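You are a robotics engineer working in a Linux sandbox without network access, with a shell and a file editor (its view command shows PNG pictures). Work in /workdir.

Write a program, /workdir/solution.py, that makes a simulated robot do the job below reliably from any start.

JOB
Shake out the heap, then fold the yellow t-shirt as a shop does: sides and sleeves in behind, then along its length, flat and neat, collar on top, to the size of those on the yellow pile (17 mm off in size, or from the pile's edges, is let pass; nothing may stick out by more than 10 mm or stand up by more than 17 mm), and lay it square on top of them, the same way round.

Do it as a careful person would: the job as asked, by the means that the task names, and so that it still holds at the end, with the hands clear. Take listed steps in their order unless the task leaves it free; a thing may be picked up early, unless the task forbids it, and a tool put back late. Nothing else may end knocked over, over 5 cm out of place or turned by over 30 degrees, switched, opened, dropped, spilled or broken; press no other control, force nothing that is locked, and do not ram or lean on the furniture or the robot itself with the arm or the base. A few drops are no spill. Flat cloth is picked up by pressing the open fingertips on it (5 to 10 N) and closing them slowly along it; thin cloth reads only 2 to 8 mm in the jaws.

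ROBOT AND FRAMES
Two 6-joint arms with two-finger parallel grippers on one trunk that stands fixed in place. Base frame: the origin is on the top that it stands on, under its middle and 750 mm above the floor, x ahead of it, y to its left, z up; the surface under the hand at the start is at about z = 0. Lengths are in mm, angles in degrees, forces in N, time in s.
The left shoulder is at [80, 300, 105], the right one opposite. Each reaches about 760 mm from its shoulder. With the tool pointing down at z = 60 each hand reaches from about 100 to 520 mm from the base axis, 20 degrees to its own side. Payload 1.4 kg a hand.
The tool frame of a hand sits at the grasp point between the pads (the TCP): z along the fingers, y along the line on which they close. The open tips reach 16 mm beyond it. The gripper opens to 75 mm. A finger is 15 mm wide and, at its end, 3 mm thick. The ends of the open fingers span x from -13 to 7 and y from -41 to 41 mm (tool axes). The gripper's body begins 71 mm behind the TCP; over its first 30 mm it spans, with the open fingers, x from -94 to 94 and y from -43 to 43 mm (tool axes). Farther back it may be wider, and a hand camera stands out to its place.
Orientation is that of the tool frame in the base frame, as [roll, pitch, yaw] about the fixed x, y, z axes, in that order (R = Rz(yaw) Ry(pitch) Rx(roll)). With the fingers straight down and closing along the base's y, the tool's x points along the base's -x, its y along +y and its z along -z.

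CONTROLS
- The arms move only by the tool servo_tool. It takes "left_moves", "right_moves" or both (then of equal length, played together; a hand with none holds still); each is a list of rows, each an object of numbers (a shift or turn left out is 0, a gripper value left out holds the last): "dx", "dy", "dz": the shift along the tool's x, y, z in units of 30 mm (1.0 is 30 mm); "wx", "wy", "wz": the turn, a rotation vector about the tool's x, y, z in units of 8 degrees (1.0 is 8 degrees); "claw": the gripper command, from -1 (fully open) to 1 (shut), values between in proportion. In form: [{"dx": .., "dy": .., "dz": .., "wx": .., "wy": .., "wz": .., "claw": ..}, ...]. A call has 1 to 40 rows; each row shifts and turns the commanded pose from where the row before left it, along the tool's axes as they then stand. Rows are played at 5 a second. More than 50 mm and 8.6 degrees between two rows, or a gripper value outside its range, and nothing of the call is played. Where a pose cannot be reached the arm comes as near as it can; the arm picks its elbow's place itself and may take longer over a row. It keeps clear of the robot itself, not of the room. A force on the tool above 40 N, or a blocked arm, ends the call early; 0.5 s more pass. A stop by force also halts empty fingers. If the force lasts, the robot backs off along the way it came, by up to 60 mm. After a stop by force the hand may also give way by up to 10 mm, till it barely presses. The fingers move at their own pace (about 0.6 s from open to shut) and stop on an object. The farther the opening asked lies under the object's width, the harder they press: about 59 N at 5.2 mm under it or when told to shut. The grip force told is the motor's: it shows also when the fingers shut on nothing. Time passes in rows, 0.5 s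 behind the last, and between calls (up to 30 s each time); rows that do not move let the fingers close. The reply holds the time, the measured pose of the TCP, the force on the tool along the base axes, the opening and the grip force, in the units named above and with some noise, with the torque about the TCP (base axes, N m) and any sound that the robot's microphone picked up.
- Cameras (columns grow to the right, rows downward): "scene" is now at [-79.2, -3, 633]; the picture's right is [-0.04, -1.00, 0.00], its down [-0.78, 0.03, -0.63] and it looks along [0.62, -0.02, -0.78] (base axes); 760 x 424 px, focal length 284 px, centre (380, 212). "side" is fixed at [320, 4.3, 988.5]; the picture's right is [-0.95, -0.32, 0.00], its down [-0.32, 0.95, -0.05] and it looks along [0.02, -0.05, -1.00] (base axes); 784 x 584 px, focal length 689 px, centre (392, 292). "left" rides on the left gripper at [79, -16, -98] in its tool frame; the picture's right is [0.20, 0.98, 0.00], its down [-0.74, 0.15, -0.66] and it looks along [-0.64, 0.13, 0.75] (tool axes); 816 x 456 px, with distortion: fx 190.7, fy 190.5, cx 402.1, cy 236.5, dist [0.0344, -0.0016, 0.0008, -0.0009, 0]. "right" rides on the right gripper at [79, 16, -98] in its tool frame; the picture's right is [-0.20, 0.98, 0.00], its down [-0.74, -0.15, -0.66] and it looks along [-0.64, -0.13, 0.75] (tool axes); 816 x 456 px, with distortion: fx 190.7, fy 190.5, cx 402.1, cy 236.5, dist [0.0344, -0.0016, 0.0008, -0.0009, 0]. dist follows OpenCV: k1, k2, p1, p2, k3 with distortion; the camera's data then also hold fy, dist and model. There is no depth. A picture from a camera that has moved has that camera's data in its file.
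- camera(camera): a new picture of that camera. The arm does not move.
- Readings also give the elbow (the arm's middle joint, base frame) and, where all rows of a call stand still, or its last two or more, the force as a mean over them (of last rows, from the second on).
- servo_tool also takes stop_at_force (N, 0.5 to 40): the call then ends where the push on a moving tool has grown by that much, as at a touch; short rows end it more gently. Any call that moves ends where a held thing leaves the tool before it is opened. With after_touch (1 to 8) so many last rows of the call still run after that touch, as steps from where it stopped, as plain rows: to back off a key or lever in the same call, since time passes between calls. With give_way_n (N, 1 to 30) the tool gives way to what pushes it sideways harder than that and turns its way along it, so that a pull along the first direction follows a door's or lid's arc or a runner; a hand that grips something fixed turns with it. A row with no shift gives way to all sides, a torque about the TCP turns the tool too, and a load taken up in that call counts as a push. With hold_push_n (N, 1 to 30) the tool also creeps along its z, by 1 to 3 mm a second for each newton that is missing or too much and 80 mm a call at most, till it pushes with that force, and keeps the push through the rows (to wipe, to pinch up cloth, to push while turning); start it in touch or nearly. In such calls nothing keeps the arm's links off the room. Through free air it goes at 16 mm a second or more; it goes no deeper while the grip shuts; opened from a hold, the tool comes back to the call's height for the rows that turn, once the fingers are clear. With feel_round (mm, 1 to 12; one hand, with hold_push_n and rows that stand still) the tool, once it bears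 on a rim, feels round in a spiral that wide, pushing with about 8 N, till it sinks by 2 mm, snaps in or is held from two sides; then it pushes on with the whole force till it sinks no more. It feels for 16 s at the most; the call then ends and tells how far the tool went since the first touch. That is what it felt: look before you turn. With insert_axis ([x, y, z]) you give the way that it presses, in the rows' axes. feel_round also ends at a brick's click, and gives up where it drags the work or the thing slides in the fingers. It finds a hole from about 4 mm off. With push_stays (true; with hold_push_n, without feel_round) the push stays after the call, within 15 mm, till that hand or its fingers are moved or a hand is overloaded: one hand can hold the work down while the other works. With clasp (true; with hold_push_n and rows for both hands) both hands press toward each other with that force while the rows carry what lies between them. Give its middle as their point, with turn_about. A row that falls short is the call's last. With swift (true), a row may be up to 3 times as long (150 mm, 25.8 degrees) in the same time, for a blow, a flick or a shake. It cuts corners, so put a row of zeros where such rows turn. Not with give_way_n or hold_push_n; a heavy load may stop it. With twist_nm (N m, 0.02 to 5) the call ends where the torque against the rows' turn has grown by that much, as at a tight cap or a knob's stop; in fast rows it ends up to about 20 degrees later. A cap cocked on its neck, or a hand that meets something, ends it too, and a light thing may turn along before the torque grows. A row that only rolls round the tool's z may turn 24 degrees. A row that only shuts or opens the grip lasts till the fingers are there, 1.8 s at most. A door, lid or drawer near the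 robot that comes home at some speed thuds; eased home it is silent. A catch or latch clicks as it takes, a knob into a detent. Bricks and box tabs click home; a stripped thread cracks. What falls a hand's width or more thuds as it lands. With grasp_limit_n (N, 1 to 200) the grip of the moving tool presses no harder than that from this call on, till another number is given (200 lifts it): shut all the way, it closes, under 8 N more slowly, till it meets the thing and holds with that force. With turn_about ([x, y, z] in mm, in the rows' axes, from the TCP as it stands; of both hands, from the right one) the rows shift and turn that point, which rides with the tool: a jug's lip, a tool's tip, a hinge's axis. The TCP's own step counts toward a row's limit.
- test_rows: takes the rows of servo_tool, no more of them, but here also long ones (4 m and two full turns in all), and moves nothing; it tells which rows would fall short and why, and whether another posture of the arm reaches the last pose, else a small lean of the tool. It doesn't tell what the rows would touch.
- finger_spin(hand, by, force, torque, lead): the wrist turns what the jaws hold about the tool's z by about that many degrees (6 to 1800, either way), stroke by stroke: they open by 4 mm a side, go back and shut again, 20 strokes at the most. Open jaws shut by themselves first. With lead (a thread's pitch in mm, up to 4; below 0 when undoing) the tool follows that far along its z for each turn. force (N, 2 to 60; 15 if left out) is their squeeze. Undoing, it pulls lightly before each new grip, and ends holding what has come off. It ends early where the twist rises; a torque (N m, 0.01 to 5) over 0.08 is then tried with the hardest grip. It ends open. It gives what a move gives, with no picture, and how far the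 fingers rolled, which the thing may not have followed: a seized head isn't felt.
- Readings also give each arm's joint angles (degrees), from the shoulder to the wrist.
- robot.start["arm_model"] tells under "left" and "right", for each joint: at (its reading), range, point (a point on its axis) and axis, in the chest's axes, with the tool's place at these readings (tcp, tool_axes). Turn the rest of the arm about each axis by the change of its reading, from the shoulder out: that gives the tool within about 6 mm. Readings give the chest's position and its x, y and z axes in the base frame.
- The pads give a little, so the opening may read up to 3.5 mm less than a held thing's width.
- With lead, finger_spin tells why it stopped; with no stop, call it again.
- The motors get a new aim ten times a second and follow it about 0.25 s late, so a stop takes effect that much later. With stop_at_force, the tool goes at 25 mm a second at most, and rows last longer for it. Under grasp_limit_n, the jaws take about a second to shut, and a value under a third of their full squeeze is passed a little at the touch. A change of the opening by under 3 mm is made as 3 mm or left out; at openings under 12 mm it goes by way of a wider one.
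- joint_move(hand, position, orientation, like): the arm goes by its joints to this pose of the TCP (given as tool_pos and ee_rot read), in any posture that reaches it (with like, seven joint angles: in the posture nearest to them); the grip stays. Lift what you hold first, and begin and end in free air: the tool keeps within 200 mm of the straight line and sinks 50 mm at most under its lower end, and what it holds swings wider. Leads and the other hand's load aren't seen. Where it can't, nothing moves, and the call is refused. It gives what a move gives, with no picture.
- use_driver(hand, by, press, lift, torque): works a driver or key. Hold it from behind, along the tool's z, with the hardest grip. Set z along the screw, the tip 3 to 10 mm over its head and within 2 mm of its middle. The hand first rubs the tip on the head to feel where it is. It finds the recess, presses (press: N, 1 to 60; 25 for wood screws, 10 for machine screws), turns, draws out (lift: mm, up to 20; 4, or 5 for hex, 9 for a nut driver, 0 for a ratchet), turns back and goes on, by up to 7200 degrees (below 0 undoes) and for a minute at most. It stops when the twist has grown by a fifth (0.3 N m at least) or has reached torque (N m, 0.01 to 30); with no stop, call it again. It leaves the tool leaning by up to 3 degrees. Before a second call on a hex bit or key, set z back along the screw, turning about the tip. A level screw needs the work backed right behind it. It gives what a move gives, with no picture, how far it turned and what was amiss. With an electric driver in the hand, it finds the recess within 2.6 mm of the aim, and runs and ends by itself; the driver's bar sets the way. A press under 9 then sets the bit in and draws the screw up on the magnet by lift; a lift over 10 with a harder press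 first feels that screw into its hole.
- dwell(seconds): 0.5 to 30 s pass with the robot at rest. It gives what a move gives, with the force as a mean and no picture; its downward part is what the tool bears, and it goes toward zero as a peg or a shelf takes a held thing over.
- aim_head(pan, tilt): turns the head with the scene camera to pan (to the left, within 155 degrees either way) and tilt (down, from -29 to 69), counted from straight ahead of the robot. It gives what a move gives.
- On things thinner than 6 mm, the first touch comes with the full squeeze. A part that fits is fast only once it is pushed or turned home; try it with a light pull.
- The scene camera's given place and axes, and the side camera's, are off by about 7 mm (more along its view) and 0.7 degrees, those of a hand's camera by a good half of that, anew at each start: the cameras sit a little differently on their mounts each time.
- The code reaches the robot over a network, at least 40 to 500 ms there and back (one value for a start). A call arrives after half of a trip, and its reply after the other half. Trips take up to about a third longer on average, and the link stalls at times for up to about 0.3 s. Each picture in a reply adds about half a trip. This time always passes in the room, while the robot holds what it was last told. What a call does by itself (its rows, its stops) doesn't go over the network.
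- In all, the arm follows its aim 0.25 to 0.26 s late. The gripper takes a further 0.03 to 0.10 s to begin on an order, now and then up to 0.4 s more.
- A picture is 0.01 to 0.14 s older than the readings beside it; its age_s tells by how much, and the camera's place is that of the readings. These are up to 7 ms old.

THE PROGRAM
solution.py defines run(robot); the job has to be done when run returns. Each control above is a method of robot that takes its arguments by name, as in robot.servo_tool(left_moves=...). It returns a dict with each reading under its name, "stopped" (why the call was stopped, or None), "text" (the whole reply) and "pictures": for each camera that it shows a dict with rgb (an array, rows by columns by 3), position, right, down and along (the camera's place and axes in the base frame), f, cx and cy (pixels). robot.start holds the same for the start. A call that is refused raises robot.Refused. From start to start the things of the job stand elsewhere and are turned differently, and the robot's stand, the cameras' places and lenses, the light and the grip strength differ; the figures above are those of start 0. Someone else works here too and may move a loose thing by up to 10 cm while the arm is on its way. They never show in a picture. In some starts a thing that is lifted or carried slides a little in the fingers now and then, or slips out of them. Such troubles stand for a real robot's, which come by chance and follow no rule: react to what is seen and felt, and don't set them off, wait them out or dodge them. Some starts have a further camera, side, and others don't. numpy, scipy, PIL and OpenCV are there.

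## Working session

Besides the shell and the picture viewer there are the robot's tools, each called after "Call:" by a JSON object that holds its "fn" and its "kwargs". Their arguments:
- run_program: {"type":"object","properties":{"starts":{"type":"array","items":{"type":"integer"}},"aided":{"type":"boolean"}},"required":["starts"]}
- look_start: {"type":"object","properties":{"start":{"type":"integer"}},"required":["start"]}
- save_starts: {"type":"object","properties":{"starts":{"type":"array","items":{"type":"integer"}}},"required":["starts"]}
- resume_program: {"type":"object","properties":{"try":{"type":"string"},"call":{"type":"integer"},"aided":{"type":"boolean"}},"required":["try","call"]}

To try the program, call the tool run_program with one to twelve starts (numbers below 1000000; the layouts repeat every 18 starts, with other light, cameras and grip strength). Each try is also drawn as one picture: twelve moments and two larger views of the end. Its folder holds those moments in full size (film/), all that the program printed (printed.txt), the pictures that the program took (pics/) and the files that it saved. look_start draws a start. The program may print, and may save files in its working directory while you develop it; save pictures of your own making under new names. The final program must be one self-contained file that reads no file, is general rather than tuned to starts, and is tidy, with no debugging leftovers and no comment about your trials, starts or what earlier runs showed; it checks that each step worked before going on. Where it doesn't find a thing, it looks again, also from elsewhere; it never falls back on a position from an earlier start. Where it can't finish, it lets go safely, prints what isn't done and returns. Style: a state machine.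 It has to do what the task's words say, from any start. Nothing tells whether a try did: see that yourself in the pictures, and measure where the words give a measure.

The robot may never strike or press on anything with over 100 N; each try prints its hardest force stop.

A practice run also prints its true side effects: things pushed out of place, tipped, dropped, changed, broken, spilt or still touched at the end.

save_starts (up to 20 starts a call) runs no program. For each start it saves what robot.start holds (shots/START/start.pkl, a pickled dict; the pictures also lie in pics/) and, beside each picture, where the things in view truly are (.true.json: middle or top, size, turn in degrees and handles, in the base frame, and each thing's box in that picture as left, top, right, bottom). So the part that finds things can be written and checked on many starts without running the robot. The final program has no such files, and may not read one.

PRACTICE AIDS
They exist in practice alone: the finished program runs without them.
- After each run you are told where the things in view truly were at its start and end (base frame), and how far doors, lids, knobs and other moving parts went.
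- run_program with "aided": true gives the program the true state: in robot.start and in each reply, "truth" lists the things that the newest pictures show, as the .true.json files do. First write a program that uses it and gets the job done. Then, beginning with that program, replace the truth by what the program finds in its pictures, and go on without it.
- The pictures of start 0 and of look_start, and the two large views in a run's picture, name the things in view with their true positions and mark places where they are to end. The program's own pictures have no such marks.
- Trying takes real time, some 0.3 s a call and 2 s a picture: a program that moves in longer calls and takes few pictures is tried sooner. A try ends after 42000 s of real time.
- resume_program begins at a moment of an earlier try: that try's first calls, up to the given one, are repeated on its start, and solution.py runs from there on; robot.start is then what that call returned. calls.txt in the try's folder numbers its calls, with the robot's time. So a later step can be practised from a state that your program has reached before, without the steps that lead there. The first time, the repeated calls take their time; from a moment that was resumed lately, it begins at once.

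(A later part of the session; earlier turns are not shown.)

```bash
cd /workdir && wc -l src/*.py && cat src/a_arm.py src/b_motion.py
```

```text
  136 src/a_arm.py
  249 src/b_motion.py
  279 src/c_vision.py
  327 src/d_skills.py
  486 src/e_job.py
 1477 total
"""Shakes out a heaped t-shirt, folds it as a shop does and lays it on the pile of folded ones."""
import cv2
import numpy as np
from scipy import ndimage
from scipy.spatial.transform import Rotation

# ------------------------------------------------------------------ geometry

UP = np.array([0.0, 0.0, 1.0])


def unit(v):
    v = np.asarray(v, float)
    return v / np.maximum(np.linalg.norm(v, axis=-1, keepdims=True), 1e-9)


def direction(degrees):
    return np.array([np.cos(np.radians(degrees)), np.sin(np.radians(degrees))])


def bearing(v):
    return float(np.degrees(np.arctan2(v[1], v[0])))


def wrap(degrees):
    return (degrees + 180.0) % 360.0 - 180.0


def at(xy, z):
    return np.array([xy[0], xy[1], z], float)


def turn2(degrees):
    c, s = direction(degrees)
    return np.array([[c, -s], [s, c]])


def rotation(vectors):
    """Rotation matrices for an array of rotation vectors in degrees."""
    vectors = np.asarray(vectors, float)
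    return Rotation.from_rotvec(vectors.reshape(-1, 3), degrees=True).as_matrix().reshape(vectors.shape + (3,))


def rotation_vector(matrices):
    return Rotation.from_matrix(matrices).as_rotvec(degrees=True)


def attitude(heading, lean=0.0, toward=None):
    """A hand's attitude: the swing of its fingertips from straight down (x, y), and its heading.

    The fingers close across the heading, and the hand's camera rides behind it."""
    return np.append(lean * direction(heading if toward is None else toward), heading)


def tool_frame(swing, heading):
    nil = np.zeros_like(swing[..., 0])
    lean = rotation(np.stack([swing[..., 1], -swing[..., 0], nil], -1))
    return lean @ (rotation(np.asarray(heading)[..., None] * UP) * [-1, 1, -1])


def attitude_of(frame):
    z = frame[:, 2]
    swing = unit(z[:2]) * np.degrees(np.arccos(np.clip(-z[2], -1, 1)))
    return np.append(swing, bearing(-tool_frame(swing, 0.0).T[0] @ frame[:, :2] * [-1, -1]))


# ------------------------------------------------------------------ the arms

HANDS = ("left", "right")
SIDE = {"left": 1.0, "right": -1.0}
OTHER = {"left": "right", "right": "left"}
UPPER_ARM, FOREARM, FOREARM_BEND, WRIST, HAND, HAND_OFFSET = 264.0, 252.2, 13.8, 74.0, 166.3, 44.0
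JOINT_RANGE = np.array([[-148, 148], [-88, 118], [2, 175], [-88, 88], [-88, 88], [-118, 118]], float)
TIP = 16.0
# Balls (x, y, z, radius) that cover the gripper and its camera, in the left tool's frame.
HAND_BALLS = np.array([[-4, 0, 8, 10], [-8, 53, -36, 11], [-12, -52, -28, 14], [-82, 46, -57, 11],
                       [-85, -51, -60, 12], [-45, 0, -140, 30], [90, -20, -103, 10], [29, -10, -120, 8]], float)
# Radii of the balls on the wrist, its motor, the forearm's end, the forearm, the elbow and the upper arm.
ARM_RADII = np.array([41, 41, 56, 30, 54, 80, 43, 43], float)
BALL_RADII = np.concatenate([HAND_BALLS[:, 3], ARM_RADII])


def shoulder(hand):
    return np.array([60.0, 300.0 * SIDE[hand], 105.0])


def solve_arm(hand, pos, rot):
    """For arrays of tool poses: the room left to the joint limits, and the balls that cover the arm."""
    x, z = rot[..., 0], rot[..., 2]
    base = shoulder(hand)
    wrist = pos - HAND * z - HAND_OFFSET * x
    w = wrist - base
    out = unit(w * [1, 1, 0])
    across = np.stack([-out[..., 1], out[..., 0], out[..., 2]], -1)
    pitch = np.arctan2((z * out).sum(-1), z[..., 2])
    pitch = np.where(pitch < -np.pi / 2, pitch + 2 * np.pi, pitch)
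    sin, cos = np.sin(pitch)[..., None], np.cos(pitch)[..., None]
    r = (w * out).sum(-1) - 20.0 - WRIST * sin[..., 0]
    h = w[..., 2] - WRIST * cos[..., 0]
    span = np.hypot(r, h)
    bend = np.arccos(np.clip((span ** 2 - UPPER_ARM ** 2 - FOREARM ** 2) / (2 * UPPER_ARM * FOREARM), -1, 1))
    lift = np.arctan2(r, h) - np.arctan2(FOREARM * np.sin(bend), UPPER_ARM + FOREARM * np.cos(bend))
    unrolled = cos * out - sin * UP
    roll = np.arctan2((np.cross(unrolled, x) * z).sum(-1), (unrolled * x).sum(-1))
    joints = np.degrees(np.stack([np.arctan2(out[..., 1], out[..., 0]), lift, bend, pitch - lift - bend,
                                  np.arcsin(np.clip((z * across).sum(-1), -1, 1)), roll], -1))
    joints += [0, 0, FOREARM_BEND, -FOREARM_BEND, 0, 0]
    slack = np.minimum(joints - JOINT_RANGE[:, 0], JOINT_RANGE[:, 1] - joints).min(-1)
    slack = np.minimum(slack, (UPPER_ARM + FOREARM - span) / 2)
    root = base + 20.0 * out
    elbow = root + UPPER_ARM * (np.sin(lift)[..., None] * out + np.cos(lift)[..., None] * UP)
    knuckle = wrist - WRIST * (sin * out + cos * UP)
    local = HAND_BALLS[:, :3] * [1, SIDE[hand], 1]
    on_hand = pos[..., None, :] + local @ np.swapaxes(rot, -1, -2)
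    on_arm = np.stack([wrist, wrist - 62 * unrolled, knuckle, (2 * knuckle + elbow) / 3, (knuckle + 2 * elbow) / 3,
                       elbow, (2 * elbow + root) / 3, (elbow + 2 * root) / 3], -2)
    return slack, np.concatenate([on_hand, on_arm], -2)


def body_gap(hand, balls):
    """Distance of an arm from the head's post, the arms' bases and plates, and its own upper arm."""
    n = len(HAND_BALLS)
    x, y, z = balls[..., 0], balls[..., 1], balls[..., 2]
    post = np.minimum(np.hypot(x + 0.3 * z, y) - 34, np.sqrt(x * x + y * y + np.maximum(z - 71, 0) ** 2) - 48)
    ahead, above = (x - 60) ** 2, np.maximum(z - 95, 0) ** 2
    plates = np.sqrt(ahead + np.maximum(abs(abs(y) - 300) - 87, 0) ** 2 + z * z) - 68
    other = np.sqrt(ahead + (y + 300 * SIDE[hand]) ** 2 + above) - 73
    own = np.sqrt(ahead + (y - 300 * SIDE[hand]) ** 2 + above) - 73
    gap = (np.minimum(post, other) - BALL_RADII).min(-1)
    gap = np.minimum(gap, (np.minimum(own, plates) - BALL_RADII)[..., :n + 3].min(-1))
    return np.minimum(gap, ball_gap(balls[..., :n, :], balls[..., -3:, :], BALL_RADII[:n], BALL_RADII[-3:]))


def ball_gap(a, b, radii_a=BALL_RADII, radii_b=BALL_RADII):
    square = (a * a).sum(-1)[..., :, None] + (b * b).sum(-1)[..., None, :] - 2 * a @ np.swapaxes(b, -1, -2)
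    return (np.sqrt(np.maximum(square, 0)) - radii_a[:, None] - radii_b).min((-1, -2))


# ------------------------------------------------------------------ moving

OPEN_GAP = 75.0
EXTRA_LEAN = np.arange(-30.0, 116.0, 5.0)
EXTRA_TWIST = np.arange(-48.0, 49.0, 8.0)
SLACK_WANTED, GAP_WANTED = 7.0, 18.0
DETOURS = ((130.0, 20.0), (200.0, 60.0), (60.0, 110.0))


class Trouble(Exception):
    """A step did not work; the state machine looks afresh."""


class Blocked(Trouble):
    """The arms have no clear way for a move."""


class Goal:
    """Where a hand is to be at the end of a leg. What is None stays; a firm attitude is not to be bent."""

    def __init__(self, pos=None, att=None, gap=None, firm=False, by=(0.0, 0.0, 0.0)):
        self.pos, self.att, self.gap, self.firm, self.by = pos, att, gap, firm, by

    def pose_from(self, pos, att):
        return (pos if self.pos is None else self.pos) + self.by, att if self.att is None else self.att


class Leg:
    """A straight piece of a move, for one or both hands, at so many mm a row. A free leg may take a detour."""

    def __init__(self, goals, pace=46.0, rows=1, free=False):
        self.goals, self.pace, self.rows, self.free = goals, pace, rows, free


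def radial(hand, pos):
    return unit(np.asarray(pos)[..., :2] - shoulder(hand)[:2])


def rows_needed(track, pace):
    """For each step of a track, the share of a row that its shift or its turn takes."""
    frames = tool_frame(track[:, 3:5], track[:, 5])
    turns = np.linalg.norm(rotation_vector(np.swapaxes(frames[:-1], 1, 2) @ frames[1:]), axis=1)
    return np.maximum(np.linalg.norm(np.diff(track[:, :3], axis=0), axis=1) / pace, turns / 8.3)


class Arms:
    """Plans and plays moves in the base frame, and keeps track of the commanded poses."""

    def __init__(self, robot):
        self.robot = robot
        self.reading = robot.start
        self.pos, self.att = {}, {}
        self.gap = {hand: OPEN_GAP if self.opening(hand) > 20 else 0.0 for hand in HANDS}
        self.walls = []
        for hand in HANDS:
            self.adopt_reading(hand)

    def tcp(self, hand):
        return np.array(self.reading[hand + "_tool_pos"], float)

    def frame(self, hand):
        return Rotation.from_euler("xyz", self.reading[hand + "_ee_rot"], degrees=True).as_matrix()

    def opening(self, hand):
        return self.reading[hand + "_finger_gap"]

    def balls(self, hand):
        return solve_arm(hand, self.tcp(hand), self.frame(hand))[1]

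    def adopt_reading(self, hand):
        self.pos[hand], self.att[hand] = self.tcp(hand), attitude_of(self.frame(hand))

    def strain(self, hand, pos, frame, other=None):
        """How far poses fall short of the wanted room to the joint limits, the robot and the room; 0 is fine."""
        slack, balls = solve_arm(hand, pos, frame)
        gap = body_gap(hand, balls)
        if other is not None:
            gap = np.minimum(gap, ball_gap(balls, other))
        gap = np.minimum(gap, (balls[..., 3:, 2] - BALL_RADII[3:]).min(-1))
        for normal, offset in self.walls:
            gap = np.minimum(gap, (offset - balls[..., :2] @ normal - np.minimum(BALL_RADII, 56)).min(-1))
        return np.maximum(np.maximum((SLACK_WANTED - slack) / SLACK_WANTED, (GAP_WANTED - gap) / GAP_WANTED), 0)

    def leaned_clear(self, hand, pos, att, way):
        """The attitude with the least lean added in a direction that leaves the arm clear."""
        leans = np.arange(0, 120, 2.5)
        swings = att[:2] + leans[:, None] * way
        strain = self.strain(hand, pos, tool_frame(swings, np.full(len(leans), att[2])))
        return np.append(swings[np.argmin(strain + 2e-3 * leans)], att[2])

    def goal(self, hand, pos):
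        """A goal at which the hand leans away from its shoulder, the more the higher it is."""
        return Goal(pos, attitude(bearing(radial(hand, pos)), max(0.21 * (pos[2] - 105), 10.0)))

    def stance(self, wishes, play=45.0):
        """For hands that are to pinch at (place, heading): the nearest clear attitudes with level fingertips."""
        turns, leans = (a.ravel() for a in np.meshgrid(np.linspace(-play, play, 19), np.arange(-10.0, 51.0, 5.0)))
        options = []
        for hand, (xy, heading) in wishes.items():
            atts = np.array([attitude(heading + turn, lean) for turn, lean in zip(turns, leans)])
            frames = tool_frame(atts[:, :2], atts[:, 2])
            strain = np.max([self.strain(hand, at(xy, z), frames) for z in (TIP, 55.0)], 0)
            cost = 12 * strain + 12 * strain ** 2 + (turns / 30) ** 2 + (leans / 30) ** 2
            best = np.argsort(cost)[:170]
            options.append((atts[best], cost[best], solve_arm(hand, at(xy, TIP), frames[best])[1]))
        if len(options) == 1:
            return dict(zip(wishes, options[0][0]))
        (atts, cost, balls), (other_atts, other_cost, other_balls) = options
        crowding = np.maximum(1.4 - ball_gap(balls[:, None], other_balls) / GAP_WANTED, 0)
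        total = cost[:, None] + other_cost + 12 * crowding + 12 * crowding ** 2
        first, second = np.unravel_index(total.argmin(), total.shape)
        return dict(zip(wishes, (atts[first], other_atts[second])))

    def sample(self, legs, start):
        """Cuts legs into short steps: for each hand the positions, the attitudes wished and their firmness."""
        hands = [hand for hand in HANDS if any(hand in leg.goals for leg in legs)]
        track = {hand: [np.concatenate([*start[hand], [1.0]])] for hand in hands}
        ends = []
        for leg in legs:
            last, new = {hand: track[hand][-1] for hand in hands}, {}
            for hand in hands:
                goal = leg.goals.get(hand, Goal(firm=last[hand][6] > 0))
                new[hand] = np.concatenate([*goal.pose_from(last[hand][:3], last[hand][3:6]), [float(goal.firm)]])
                if not goal.firm:
                    new[hand][3:6] = self.leaned_clear(hand, new[hand][:3], new[hand][3:6], radial(hand, new[hand]))
                was, now = (bearing(radial(hand, row[:3])) for row in (last[hand], new[hand]))
                new[hand][5] = last[hand][5] + wrap(now - was) + wrap(new[hand][5] - now) - wrap(last[hand][5] - was)
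            steps = int(max(max(np.linalg.norm(new[hand][:3] - last[hand][:3]) / 14,
                                np.linalg.norm(new[hand][3:6] - last[hand][3:6]) / 7) for hand in hands)) + 1
            for hand in hands:
                rows = np.linspace(last[hand], new[hand], steps + 1)[1:]
                rows[:-1, 6] = min(last[hand][6], new[hand][6]) if len(ends) else 0.0
                track[hand].extend(rows)
            ends.append(len(track[hands[0]]) - 1)
        return {hand: np.array(rows) for hand, rows in track.items()}, ends

    def ease(self, hand, track, other):
        """Leans and twists the hand along a track, as little as will keep the arm clear."""
        pos, att = track[:, :3], track[:, 3:6]
        if self.strain(hand, pos, tool_frame(att[:, :2], att[:, 2]), other)[1:].max() == 0:
            return att
        out = radial(hand, pos)
        swing = att[:, None, None, :2] + EXTRA_LEAN[:, None, None] * out[:, None, None, :]
        frames = tool_frame(swing, att[:, None, None, 2] + EXTRA_TWIST).astype(np.float32)
        strain = self.strain(hand, pos[:, None, None, :], frames, None if other is None else other[:, None, None])
        bent = (EXTRA_LEAN[:, None] / 40) ** 2 + (EXTRA_TWIST / 25) ** 2
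        cost = 40 * strain + 60 * strain ** 2 + bent * (1 + 3000 * track[:, 6, None, None])
        total, moves = cost[0] + 1e6 * bent, []
        shifts = [(i, j) for i in (0, -1, 1) for j in (0, -1, 1)]
        for step_cost in cost[1:]:
            padded = np.pad(total, 1, constant_values=1e12)
            options = np.stack([padded[1 + i:1 + i + bent.shape[0], 1 + j:1 + j + bent.shape[1]]
                                + 0.3 * (abs(i) + abs(j)) for i, j in shifts])
            moves.append(options.argmin(0))
            total = options.min(0) + step_cost
        cells = [np.array(np.unravel_index(total.argmin(), total.shape))]
        for move in moves[::-1]:
            cells.append(cells[-1] + shifts[move[tuple(cells[-1])]])
        cells = np.array(cells[::-1])
        extra = np.stack([EXTRA_LEAN[cells[:, 0]], EXTRA_TWIST[cells[:, 1]]], -1)
        loose = np.flatnonzero(track[:-1, 6] == 0)
        extra[loose] = (extra[loose - 1] + 2 * extra[loose] + extra[loose + 1]) / 4
        return att + np.column_stack([extra[:, :1] * out, extra[:, 1]])

    def plan(self, legs, start=None):
        """Returns the tracks of the hands that move, the steps at which the legs end, and the worst strain."""
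        start = start or {hand: (self.pos[hand], self.att[hand]) for hand in HANDS}
        tracks, ends = self.sample(legs, start)

        def arm_along(hand):
            if hand not in tracks:
                pos, att = start[hand]
                return np.repeat(solve_arm(hand, pos, tool_frame(att[:2], att[2]))[1][None], ends[-1] + 1, 0)
            track = tracks[hand]
            return solve_arm(hand, track[:, :3], tool_frame(track[:, 3:5], track[:, 5]))[1]

        for order, hand in enumerate(tracks):
            other = None if order == 0 and len(tracks) == 2 else arm_along(OTHER[hand])
            tracks[hand][:, 3:6] = self.ease(hand, tracks[hand], other)
        worst = 0.0
        for hand, track in tracks.items():
            strain = self.strain(hand, track[:, :3], tool_frame(track[:, 3:5], track[:, 5]), arm_along(OTHER[hand]))
            worst = max(worst, float(np.where(strain > strain[0], strain, np.minimum(strain, 0.9))[1:].max()))
        return tracks, ends, worst

    def with_detours(self, legs, ahead, above):
        """The legs with a waypoint put into each free one, ahead of and above its end that is nearer the arm's base."""
        places, result = {hand: (self.pos[hand], self.att[hand]) for hand in HANDS}, []
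        for leg in legs:
            ends = {hand: goal.pose_from(*places[hand]) for hand, goal in leg.goals.items()}
            if leg.free:
                nearer = {hand: min(places[hand], end, key=lambda pose: np.linalg.norm(pose[0] - shoulder(hand)))
                          for hand, end in ends.items()}
                result.append(Leg({hand: Goal(pos + [ahead, 0, above], att) for hand, (pos, att) in nearer.items()}))
            result.append(leg)
            places.update(ends)
        return result

    def move(self, legs, **options):
        tracks, ends, strain = self.plan(legs)
        direct = legs
        for detour in DETOURS if any(leg.free for leg in legs) else ():
            if strain > 0.6:
                longer = self.with_detours(direct, *detour)
                plan = self.plan(longer)
                if plan[2] < strain:
                    legs, (tracks, ends, strain) = longer, plan
        if strain > 1.3:
            raise Blocked("no clear way for the arm")
        rows = {hand: [] for hand in tracks}
        first = 0
        for leg, last in zip(legs, ends):
            effort = np.max([rows_needed(track[first:last + 1], leg.pace) for track in tracks.values()], 0)
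            clock = np.concatenate([[0], np.cumsum(effort + 1e-6)])
            count = max(leg.rows, int(np.ceil(clock[-1] - 1e-3)))
            for hand, track in tracks.items():
                goal = leg.goals.get(hand, Goal())
                gaps = np.linspace(self.gap[hand], self.gap[hand] if goal.gap is None else goal.gap, count + 1)[1:]
                for moment, gap in zip(np.linspace(0, clock[-1], count + 1)[1:], gaps):
                    pose = np.array([np.interp(moment, clock, track[first:last + 1, k]) for k in range(6)])
                    rows[hand].append(self.row_to(hand, pose[:3], pose[3:], gap))
            first = last
        self.play(rows, **options)

    def row_to(self, hand, pos, att, gap):
        frame = tool_frame(self.att[hand][:2], self.att[hand][2])
        shift = frame.T @ (pos - self.pos[hand]) / 30.0
        turn = rotation_vector(frame.T @ tool_frame(att[:2], att[2])) / 8.0
        self.pos[hand], self.att[hand], self.gap[hand] = pos, att, gap
        values = [*shift, *turn, 1.0 - 2.0 * gap / OPEN_GAP]
        return {key: float(value) for key, value in zip(("dx", "dy", "dz", "wx", "wy", "wz", "claw"), values)}

    def play(self, rows, **options):
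        count = len(next(iter(rows.values())))
        for first in range(0, count, 40):
            moves = {hand + "_moves": part[first:first + 40] for hand, part in rows.items()}
            self.reading = self.robot.servo_tool(**moves, **options)
            if self.reading["stopped"]:
                break
        pressing = {hand: self.pos[hand][2] < self.tcp(hand)[2] and self.pos[hand][2] < 70 for hand in rows}
        astray = [hand for hand in rows
                  if np.linalg.norm(self.tcp(hand) - self.pos[hand]) > (45 if pressing[hand] else 38)]
        if self.reading["stopped"] or astray:
            for hand in rows:
                self.adopt_reading(hand)
                self.gap[hand] = self.opening(hand) if self.opening(hand) > 18 else 0.0
            raise Trouble("a move ended short of its goal")
```

```bash
cd /workdir && cat src/c_vision.py
```

```text
# ------------------------------------------------------------------ seeing

PILE_TOP, RIM_TOP, TRAY_MARGIN = 46.0, 22.0, 25.0


class Frame:
    """A place on the table with a heading: u runs along the heading, v to its left."""

    def __init__(self, origin, heading=0.0):
        self.origin, self.heading = np.array(origin[:2], float), float(heading)

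    def place(self, uv):
        return self.origin + np.asarray(uv, float) @ turn2(self.heading).T

    def local(self, xy):
        return (np.asarray(xy, float)[..., :2] - self.origin) @ turn2(self.heading)

    def point(self, u, v, z):
        return at(self.place([u, v]), z)

    def moved(self, u, v, turn=0.0):
        return Frame(self.place([u, v]), self.heading + turn)

    def near(self, other, distance, turn):
        return np.linalg.norm(self.origin - other.origin) < distance and abs(wrap(self.heading - other.heading)) < turn

    def box(self, half_length, half_width):
        return self.place(np.array([[1, 1], [1, -1], [-1, -1], [-1, 1]]) * [half_length, half_width])


def raster(first, second, step):
    return np.stack(np.meshgrid(np.arange(*first, step), np.arange(*second, step), indexing="ij"), -1)


def raised(xy, z):
    return np.concatenate([xy, np.broadcast_to(z, xy.shape[:-1])[..., None]], -1)


def pieces(mask, least=1):
    """The connected pieces of a mask, the largest first."""
    labels, _ = ndimage.label(mask)
    sizes = np.bincount(labels.ravel())[1:]
    return [labels == k + 1 for k in np.argsort(-sizes)[:8] if sizes[k] >= least]


class View:
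    """A picture, sorted by colour into yellow cloth (with its print), wood and dark things."""

    def __init__(self, picture):
        self.picture = picture
        self.position = np.array(picture["position"], float)
        self.axes = np.array([picture["right"], picture["down"], picture["along"]], float)
        rgb = cv2.GaussianBlur(picture["rgb"][..., :3].astype(np.float32), (0, 0), 0.7) + 6
        warmth, redness = np.log(rgb[..., 0] / rgb[..., 2]), np.log(rgb[..., 0] / rgb[..., 1])
        self.light = rgb.mean(-1)
        vivid = warmth[warmth > 0.85]
        level = np.clip(np.median(vivid) - 0.33, 0.6, 0.9) if vivid.size > 300 else 0.72
        yellow = ndimage.binary_opening((warmth > level) & (redness < 0.6 * warmth), np.ones((2, 2)))
        self.wood = (warmth > level - 0.55) & (warmth < level - 0.1) & (redness < 0.3 * warmth + 0.04)
        if yellow.any():
            sheen = (warmth > level - 0.24) & (redness > np.median(redness[yellow]) - 0.09) & (redness < 0.6 * warmth)
            yellow = ndimage.binary_dilation(yellow, iterations=4, mask=sheen)
        self.dark = (warmth < level - 0.45) & (self.light < 0.8 * np.median(self.light[self.wood | yellow]))
        self.ink = ((warmth < level - 1.15) | (redness > np.maximum(0.6, 0.75 * warmth))) & (self.light > 20)
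        holes, _ = ndimage.label(ndimage.binary_fill_holes(yellow) & ~yellow)
        self.print = np.isin(holes, np.setdiff1d(holes[self.ink], 0))
        self.cloth = yellow | self.print

    def pixels(self, points):
        p = self.picture
        x, y, z = np.moveaxis((points - self.position) @ self.axes.T, -1, 0)
        x, y = x / np.maximum(z, 1e-3), y / np.maximum(z, 1e-3)
        k1, k2, p1, p2, k3 = p["dist"] if p.get("dist") is not None else np.zeros(5)
        r2 = np.minimum(x * x + y * y, 9.0)
        scale = 1 + r2 * (k1 + r2 * (k2 + r2 * k3))
        u = p["cx"] + p["f"] * (x * scale + 2 * p1 * x * y + p2 * (r2 + 2 * x * x))
        v = p["cy"] + (p.get("fy") or p["f"]) * (y * scale + p1 * (r2 + 2 * y * y) + 2 * p2 * x * y)
        return np.where((z > 1)[..., None], np.clip(np.stack([u, v], -1) - 0.5, -9e3, 9e3), -9e3).astype(np.float32)

    def sample(self, image, points):
        pixels = self.pixels(points).reshape(len(points), -1, 2)
        return cv2.remap(image.astype(np.float32), pixels, None, cv2.INTER_LINEAR).reshape(points.shape[:-1])

    def shows(self, mask, points):
        return self.sample(mask, points) > 0.5

    def covers(self, points):
        return self.shows(np.ones_like(self.light), points)

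    def ignore(self, points):
        """Takes no cloth from the part of the picture that these points span."""
        if ((points - self.position) @ self.axes[2]).min() > 20:
            spanned = np.zeros(self.light.shape, np.uint8)
            cv2.fillConvexPoly(spanned, cv2.convexHull(np.round(self.pixels(points)).astype(np.int32)), 1)
            self.cloth, self.print = self.cloth & (spanned == 0), self.print & (spanned == 0)


class HandView(View):
    """A picture of a hand's camera, with the place of that hand's fingers."""

    def __init__(self, picture, tcp, frame, opening):
        super().__init__(picture)
        self.eye, self.frame, self.opening = (self.position - tcp) @ frame, frame, opening

    def covers(self, points):
        rays = (points - self.position) @ self.frame
        crossing = self.eye + rays * ((7.0 - self.eye[0]) / np.minimum(rays[..., 0], -1e-3))[..., None]
        out, back = abs(crossing[..., 1]) - self.opening / 2, TIP - crossing[..., 2]
        hidden = (back > -7) & (out < 9 + 0.8 * back) & ((out > -7 - 0.1 * back) | (back > 50))
        return super().covers(points) & ~hidden


class Shape:
    """A silhouette as a mask on a raster, with ways to measure its outline."""

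    def __init__(self, mask, grid, marked=None):
        self.mask, self.grid = mask, grid
        self.step = grid[1, 0, 0] - grid[0, 0, 0]
        self.points = grid[mask]
        self.area = len(self.points) * self.step ** 2
        self.marks = grid[mask & marked] if marked is not None else grid[:0, 0]
        self.print_area = len(self.marks) * self.step ** 2

    def extent(self, axis):
        return self.points[:, axis].min(), self.points[:, axis].max()

    def tip(self, way, depth=4.0):
        """The point that lies farthest in a direction."""
        along = self.points @ unit(way)
        outer = self.points[along > along.max() - depth]
        middle = outer[np.argmin(np.linalg.norm(outer - np.median(outer, 0), axis=1))]
        return middle + (along.max() - middle @ unit(way)) * unit(way)

    def core(self):
        """The middle of the part that lies deepest inside."""
        depth = ndimage.distance_transform_edt(np.pad(self.mask, 1))[1:-1, 1:-1]
        return self.grid[pieces(depth > 0.6 * depth.max())[0]].mean(0)

    def inward(self, point, reach=45.0):
        """The direction from a point of the outline into the cloth near it."""
        return unit(self.points[np.linalg.norm(self.points - point, axis=1) < reach].mean(0) - point)

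    def border(self, axis, sign, low, high):
        """The outermost points along an axis, for the stretch of the other axis from low to high."""
        mask, grid = (self.mask, self.grid) if axis == 1 else (self.mask.T, self.grid.swapaxes(0, 1))
        mask, grid = (mask[:, ::-1], grid[:, ::-1]) if sign > 0 else (mask, grid)
        lines = np.flatnonzero(mask.any(1) & (grid[:, 0, 1 - axis] >= low) & (grid[:, 0, 1 - axis] <= high))
        if len(lines) < 3:
            raise Trouble("an edge is not where it was expected")
        return grid[lines, mask[lines].argmax(1)] + sign * self.step / 2 * np.eye(2)[axis]

    def edge(self, axis, sign, low, high):
        """A straight edge: its place at the middle of the stretch, and its slope."""
        points = self.border(axis, sign, low, high)
        along, across = points[:, 1 - axis] - (low + high) / 2, points[:, axis]
        half = len(points) // 2
        slope = np.median((across[-half:] - across[:half]) / (along[-half:] - along[:half]))
        return float(np.median(across - slope * along)), float(slope)

    def bulge(self, axis, sign, low, high):
        """How far anything sticks out of a straight edge."""
        place, slope = self.edge(axis, sign, low, high)
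        points = self.border(axis, sign, low - 30, high + 30)
        return (sign * (points[:, axis] - place - slope * (points[:, 1 - axis] - (low + high) / 2))).max()


class Drape(Shape):
    """The silhouette of cloth that hangs from a height, as v and z, and the straight line that its lower edge follows."""

    def __init__(self, mask, grid, marked, top):
        super().__init__(mask, grid, marked)
        self.top = top

        def band(tilt, low, high):
            v, z = ((self.points - [0, top]) @ turn2(tilt)).T
            bottom = np.percentile(z, 0.3)
            return v[(z >= bottom + low) & (z < bottom + high)], -bottom

        self.tilt = max(np.arange(-40.0, 41.0, 2.0), key=lambda tilt: len(band(tilt, 0, 32)[0]))
        edge, self.depth = band(self.tilt, 0, 32)
        self.breadth = 6.0 * len(np.unique(np.round(edge / 6)))
        self.middle = (edge.min() + edge.max()) / 2
        self.overhang = np.ptp(band(self.tilt, 0, 110)[0]) - self.breadth

    def depths(self):
        """How far down the cloth reaches, at some places near its middle."""
        return np.array([self.top - self.points[abs(self.points[:, 0] - v) < 8, 1].min(initial=self.top)
                         for v in np.arange(-100, 101, 40)])

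    def print_depth(self):
        """How far down the print hangs, or None where it does not show."""
        return self.top - self.marks[:, 1].mean() if self.print_area > 2000 else None


def lying(view, frame, u_range, v_range, heights=(4.0,), step=2.0, least=3000.0):
    """The largest piece of cloth in a part of a frame; of a thick thing, what shows at all the heights."""
    grid = raster(u_range, v_range, step)
    mask = np.all([view.shows(view.cloth, raised(frame.place(grid), z)) for z in heights], 0)
    found = pieces(mask, least / step ** 2)
    if not found:
        raise Trouble("no cloth is seen on the table")
    return Shape(found[0], grid, view.shows(view.print, raised(frame.place(grid), max(heights))))


def hanging(view, frame, v_range, top):
    """The cloth that hangs in the upright plane u = 0 of a frame, as v and height."""
    grid = raster(v_range, (-40.0, top), 3.0)
    points = raised(frame.place(grid[..., :1] * [0, 1]), grid[..., 1])
    found = [piece for piece in pieces(view.shows(view.cloth, points), 400) if grid[piece][:, 1].max() > top - 90]
    if not found:
        raise Trouble("no cloth hangs from the hand")
    return Drape(found[0], grid, view.shows(view.print, points), top)


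def table_edges(views):
    """The four edges of the table top, each as its outward normal and its distance from the origin."""
    grid = raster((-900.0, 900.0), (-900.0, 900.0), 6.0)
    radius, floor = np.linalg.norm(grid, axis=-1), raised(grid, 0.0)
    seen = np.any([view.covers(floor) for view in views], 0) & (radius < 900)
    wood = ndimage.binary_opening(np.any([view.shows(view.wood, floor) for view in views], 0) & seen, np.ones((5, 5)))
    top = np.any([piece & (radius[piece].min() < 480) for piece in pieces(wood, 300)] + [radius < 20], 0)
    rim = top & ~ndimage.binary_erosion(top) & ndimage.binary_erosion(seen, iterations=3)
    if rim.sum() < 100:
        raise Trouble("the table top is not seen")

    def edge_along(heading):
        inner, outer = np.percentile(grid[top][::5] @ direction(heading), [93, 100])
        counts, bins = np.histogram(grid[rim] @ direction(heading), np.arange(inner, outer + 16, 4))
        counts = np.convolve(counts, [1, 1, 1], "same")
        return counts.max(), bins[counts.argmax()] + 5 if counts.max() > 25 else outer

    heading = max(np.arange(-60.0, 30.0), key=lambda angle: sum(edge_along(angle + 90 * k)[0] ** 2 for k in range(4)))
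    return [(direction(heading + 90 * k), float(edge_along(heading + 90 * k)[1])) for k in range(4)]


class Folded:
    """A folded shirt: its frame (at its middle, heading from the collar to the fold), length and width."""

    def __init__(self, view, frame, heights):
        for _ in range(3):
            shape = lying(view, frame, (-170, 170), (-150, 150), heights, 1.5)
            (near, far), (right, left) = shape.extent(0), shape.extent(1)
            middle = (left + right) / 2
            sides = [shape.edge(1, sign, 0.7 * near + 0.3 * far, 0.1 * near + 0.9 * far) for sign in (1, -1)]
            fold = shape.edge(0, 1, middle - 0.33 * (left - right), middle + 0.33 * (left - right))
            self.length, self.width = fold[0] - near, sides[0][0] - sides[1][0]
            turn = np.degrees(np.arctan((sides[0][1] + sides[1][1]) / 2))
            frame = frame.moved((fold[0] + near) / 2, (sides[0][0] + sides[1][0]) / 2, turn)
        self.frame, self.shape = frame, shape


class Spread:
    """A shirt that lies with its hem toward the robot: its frame (at the hem's middle), length and half width."""

    def __init__(self, view, frame, height=4.0):
        for _ in range(3):
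            shape = lying(view, frame, (-70, 520), (-290, 290), (height,))
            hem = shape.edge(0, -1, -55, 55)[0]
            (left, left_slope), (right, right_slope) = (shape.edge(1, sign, hem + 40, hem + 220) for sign in (1, -1))
            self.length, self.half = shape.extent(0)[1] - hem, (left - right) / 2
            turn = np.degrees(np.arctan((left_slope + right_slope) / 2))
            frame = frame.moved(hem + 130, (left + right) / 2, turn).moved(-130, 0)
        self.frame, self.shape = frame, lying(view, frame, (-70, 520), (-290, 290), (height,))


def pile_guess(view):
    """The rough frame of the yellow pile: the piece of cloth with a print on it and a dark tray round it."""
    grid = raster((0.0, 760.0), (-760.0, 760.0), 4.0)
    cloth = view.shows(view.cloth, raised(grid, PILE_TOP - 4)) & view.shows(view.cloth, raised(grid, RIM_TOP))
    dark, marked = view.shows(view.dark, raised(grid, RIM_TOP)), view.shows(view.print, raised(grid, PILE_TOP))
    for piece in pieces(cloth, 25000 / 16):
        away = ndimage.distance_transform_edt(~piece) * 4
        if dark[(away > 6) & (away < 18)].mean() > 0.3 and (piece & marked).sum() > 80:
            middle, _, angle = cv2.minAreaRect(grid[piece].astype(np.float32))
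            fold_way = bearing(grid[piece & marked].mean(0) - middle)
            return Frame(middle, fold_way + wrap(4 * (angle - fold_way)) / 4)
    return None
```

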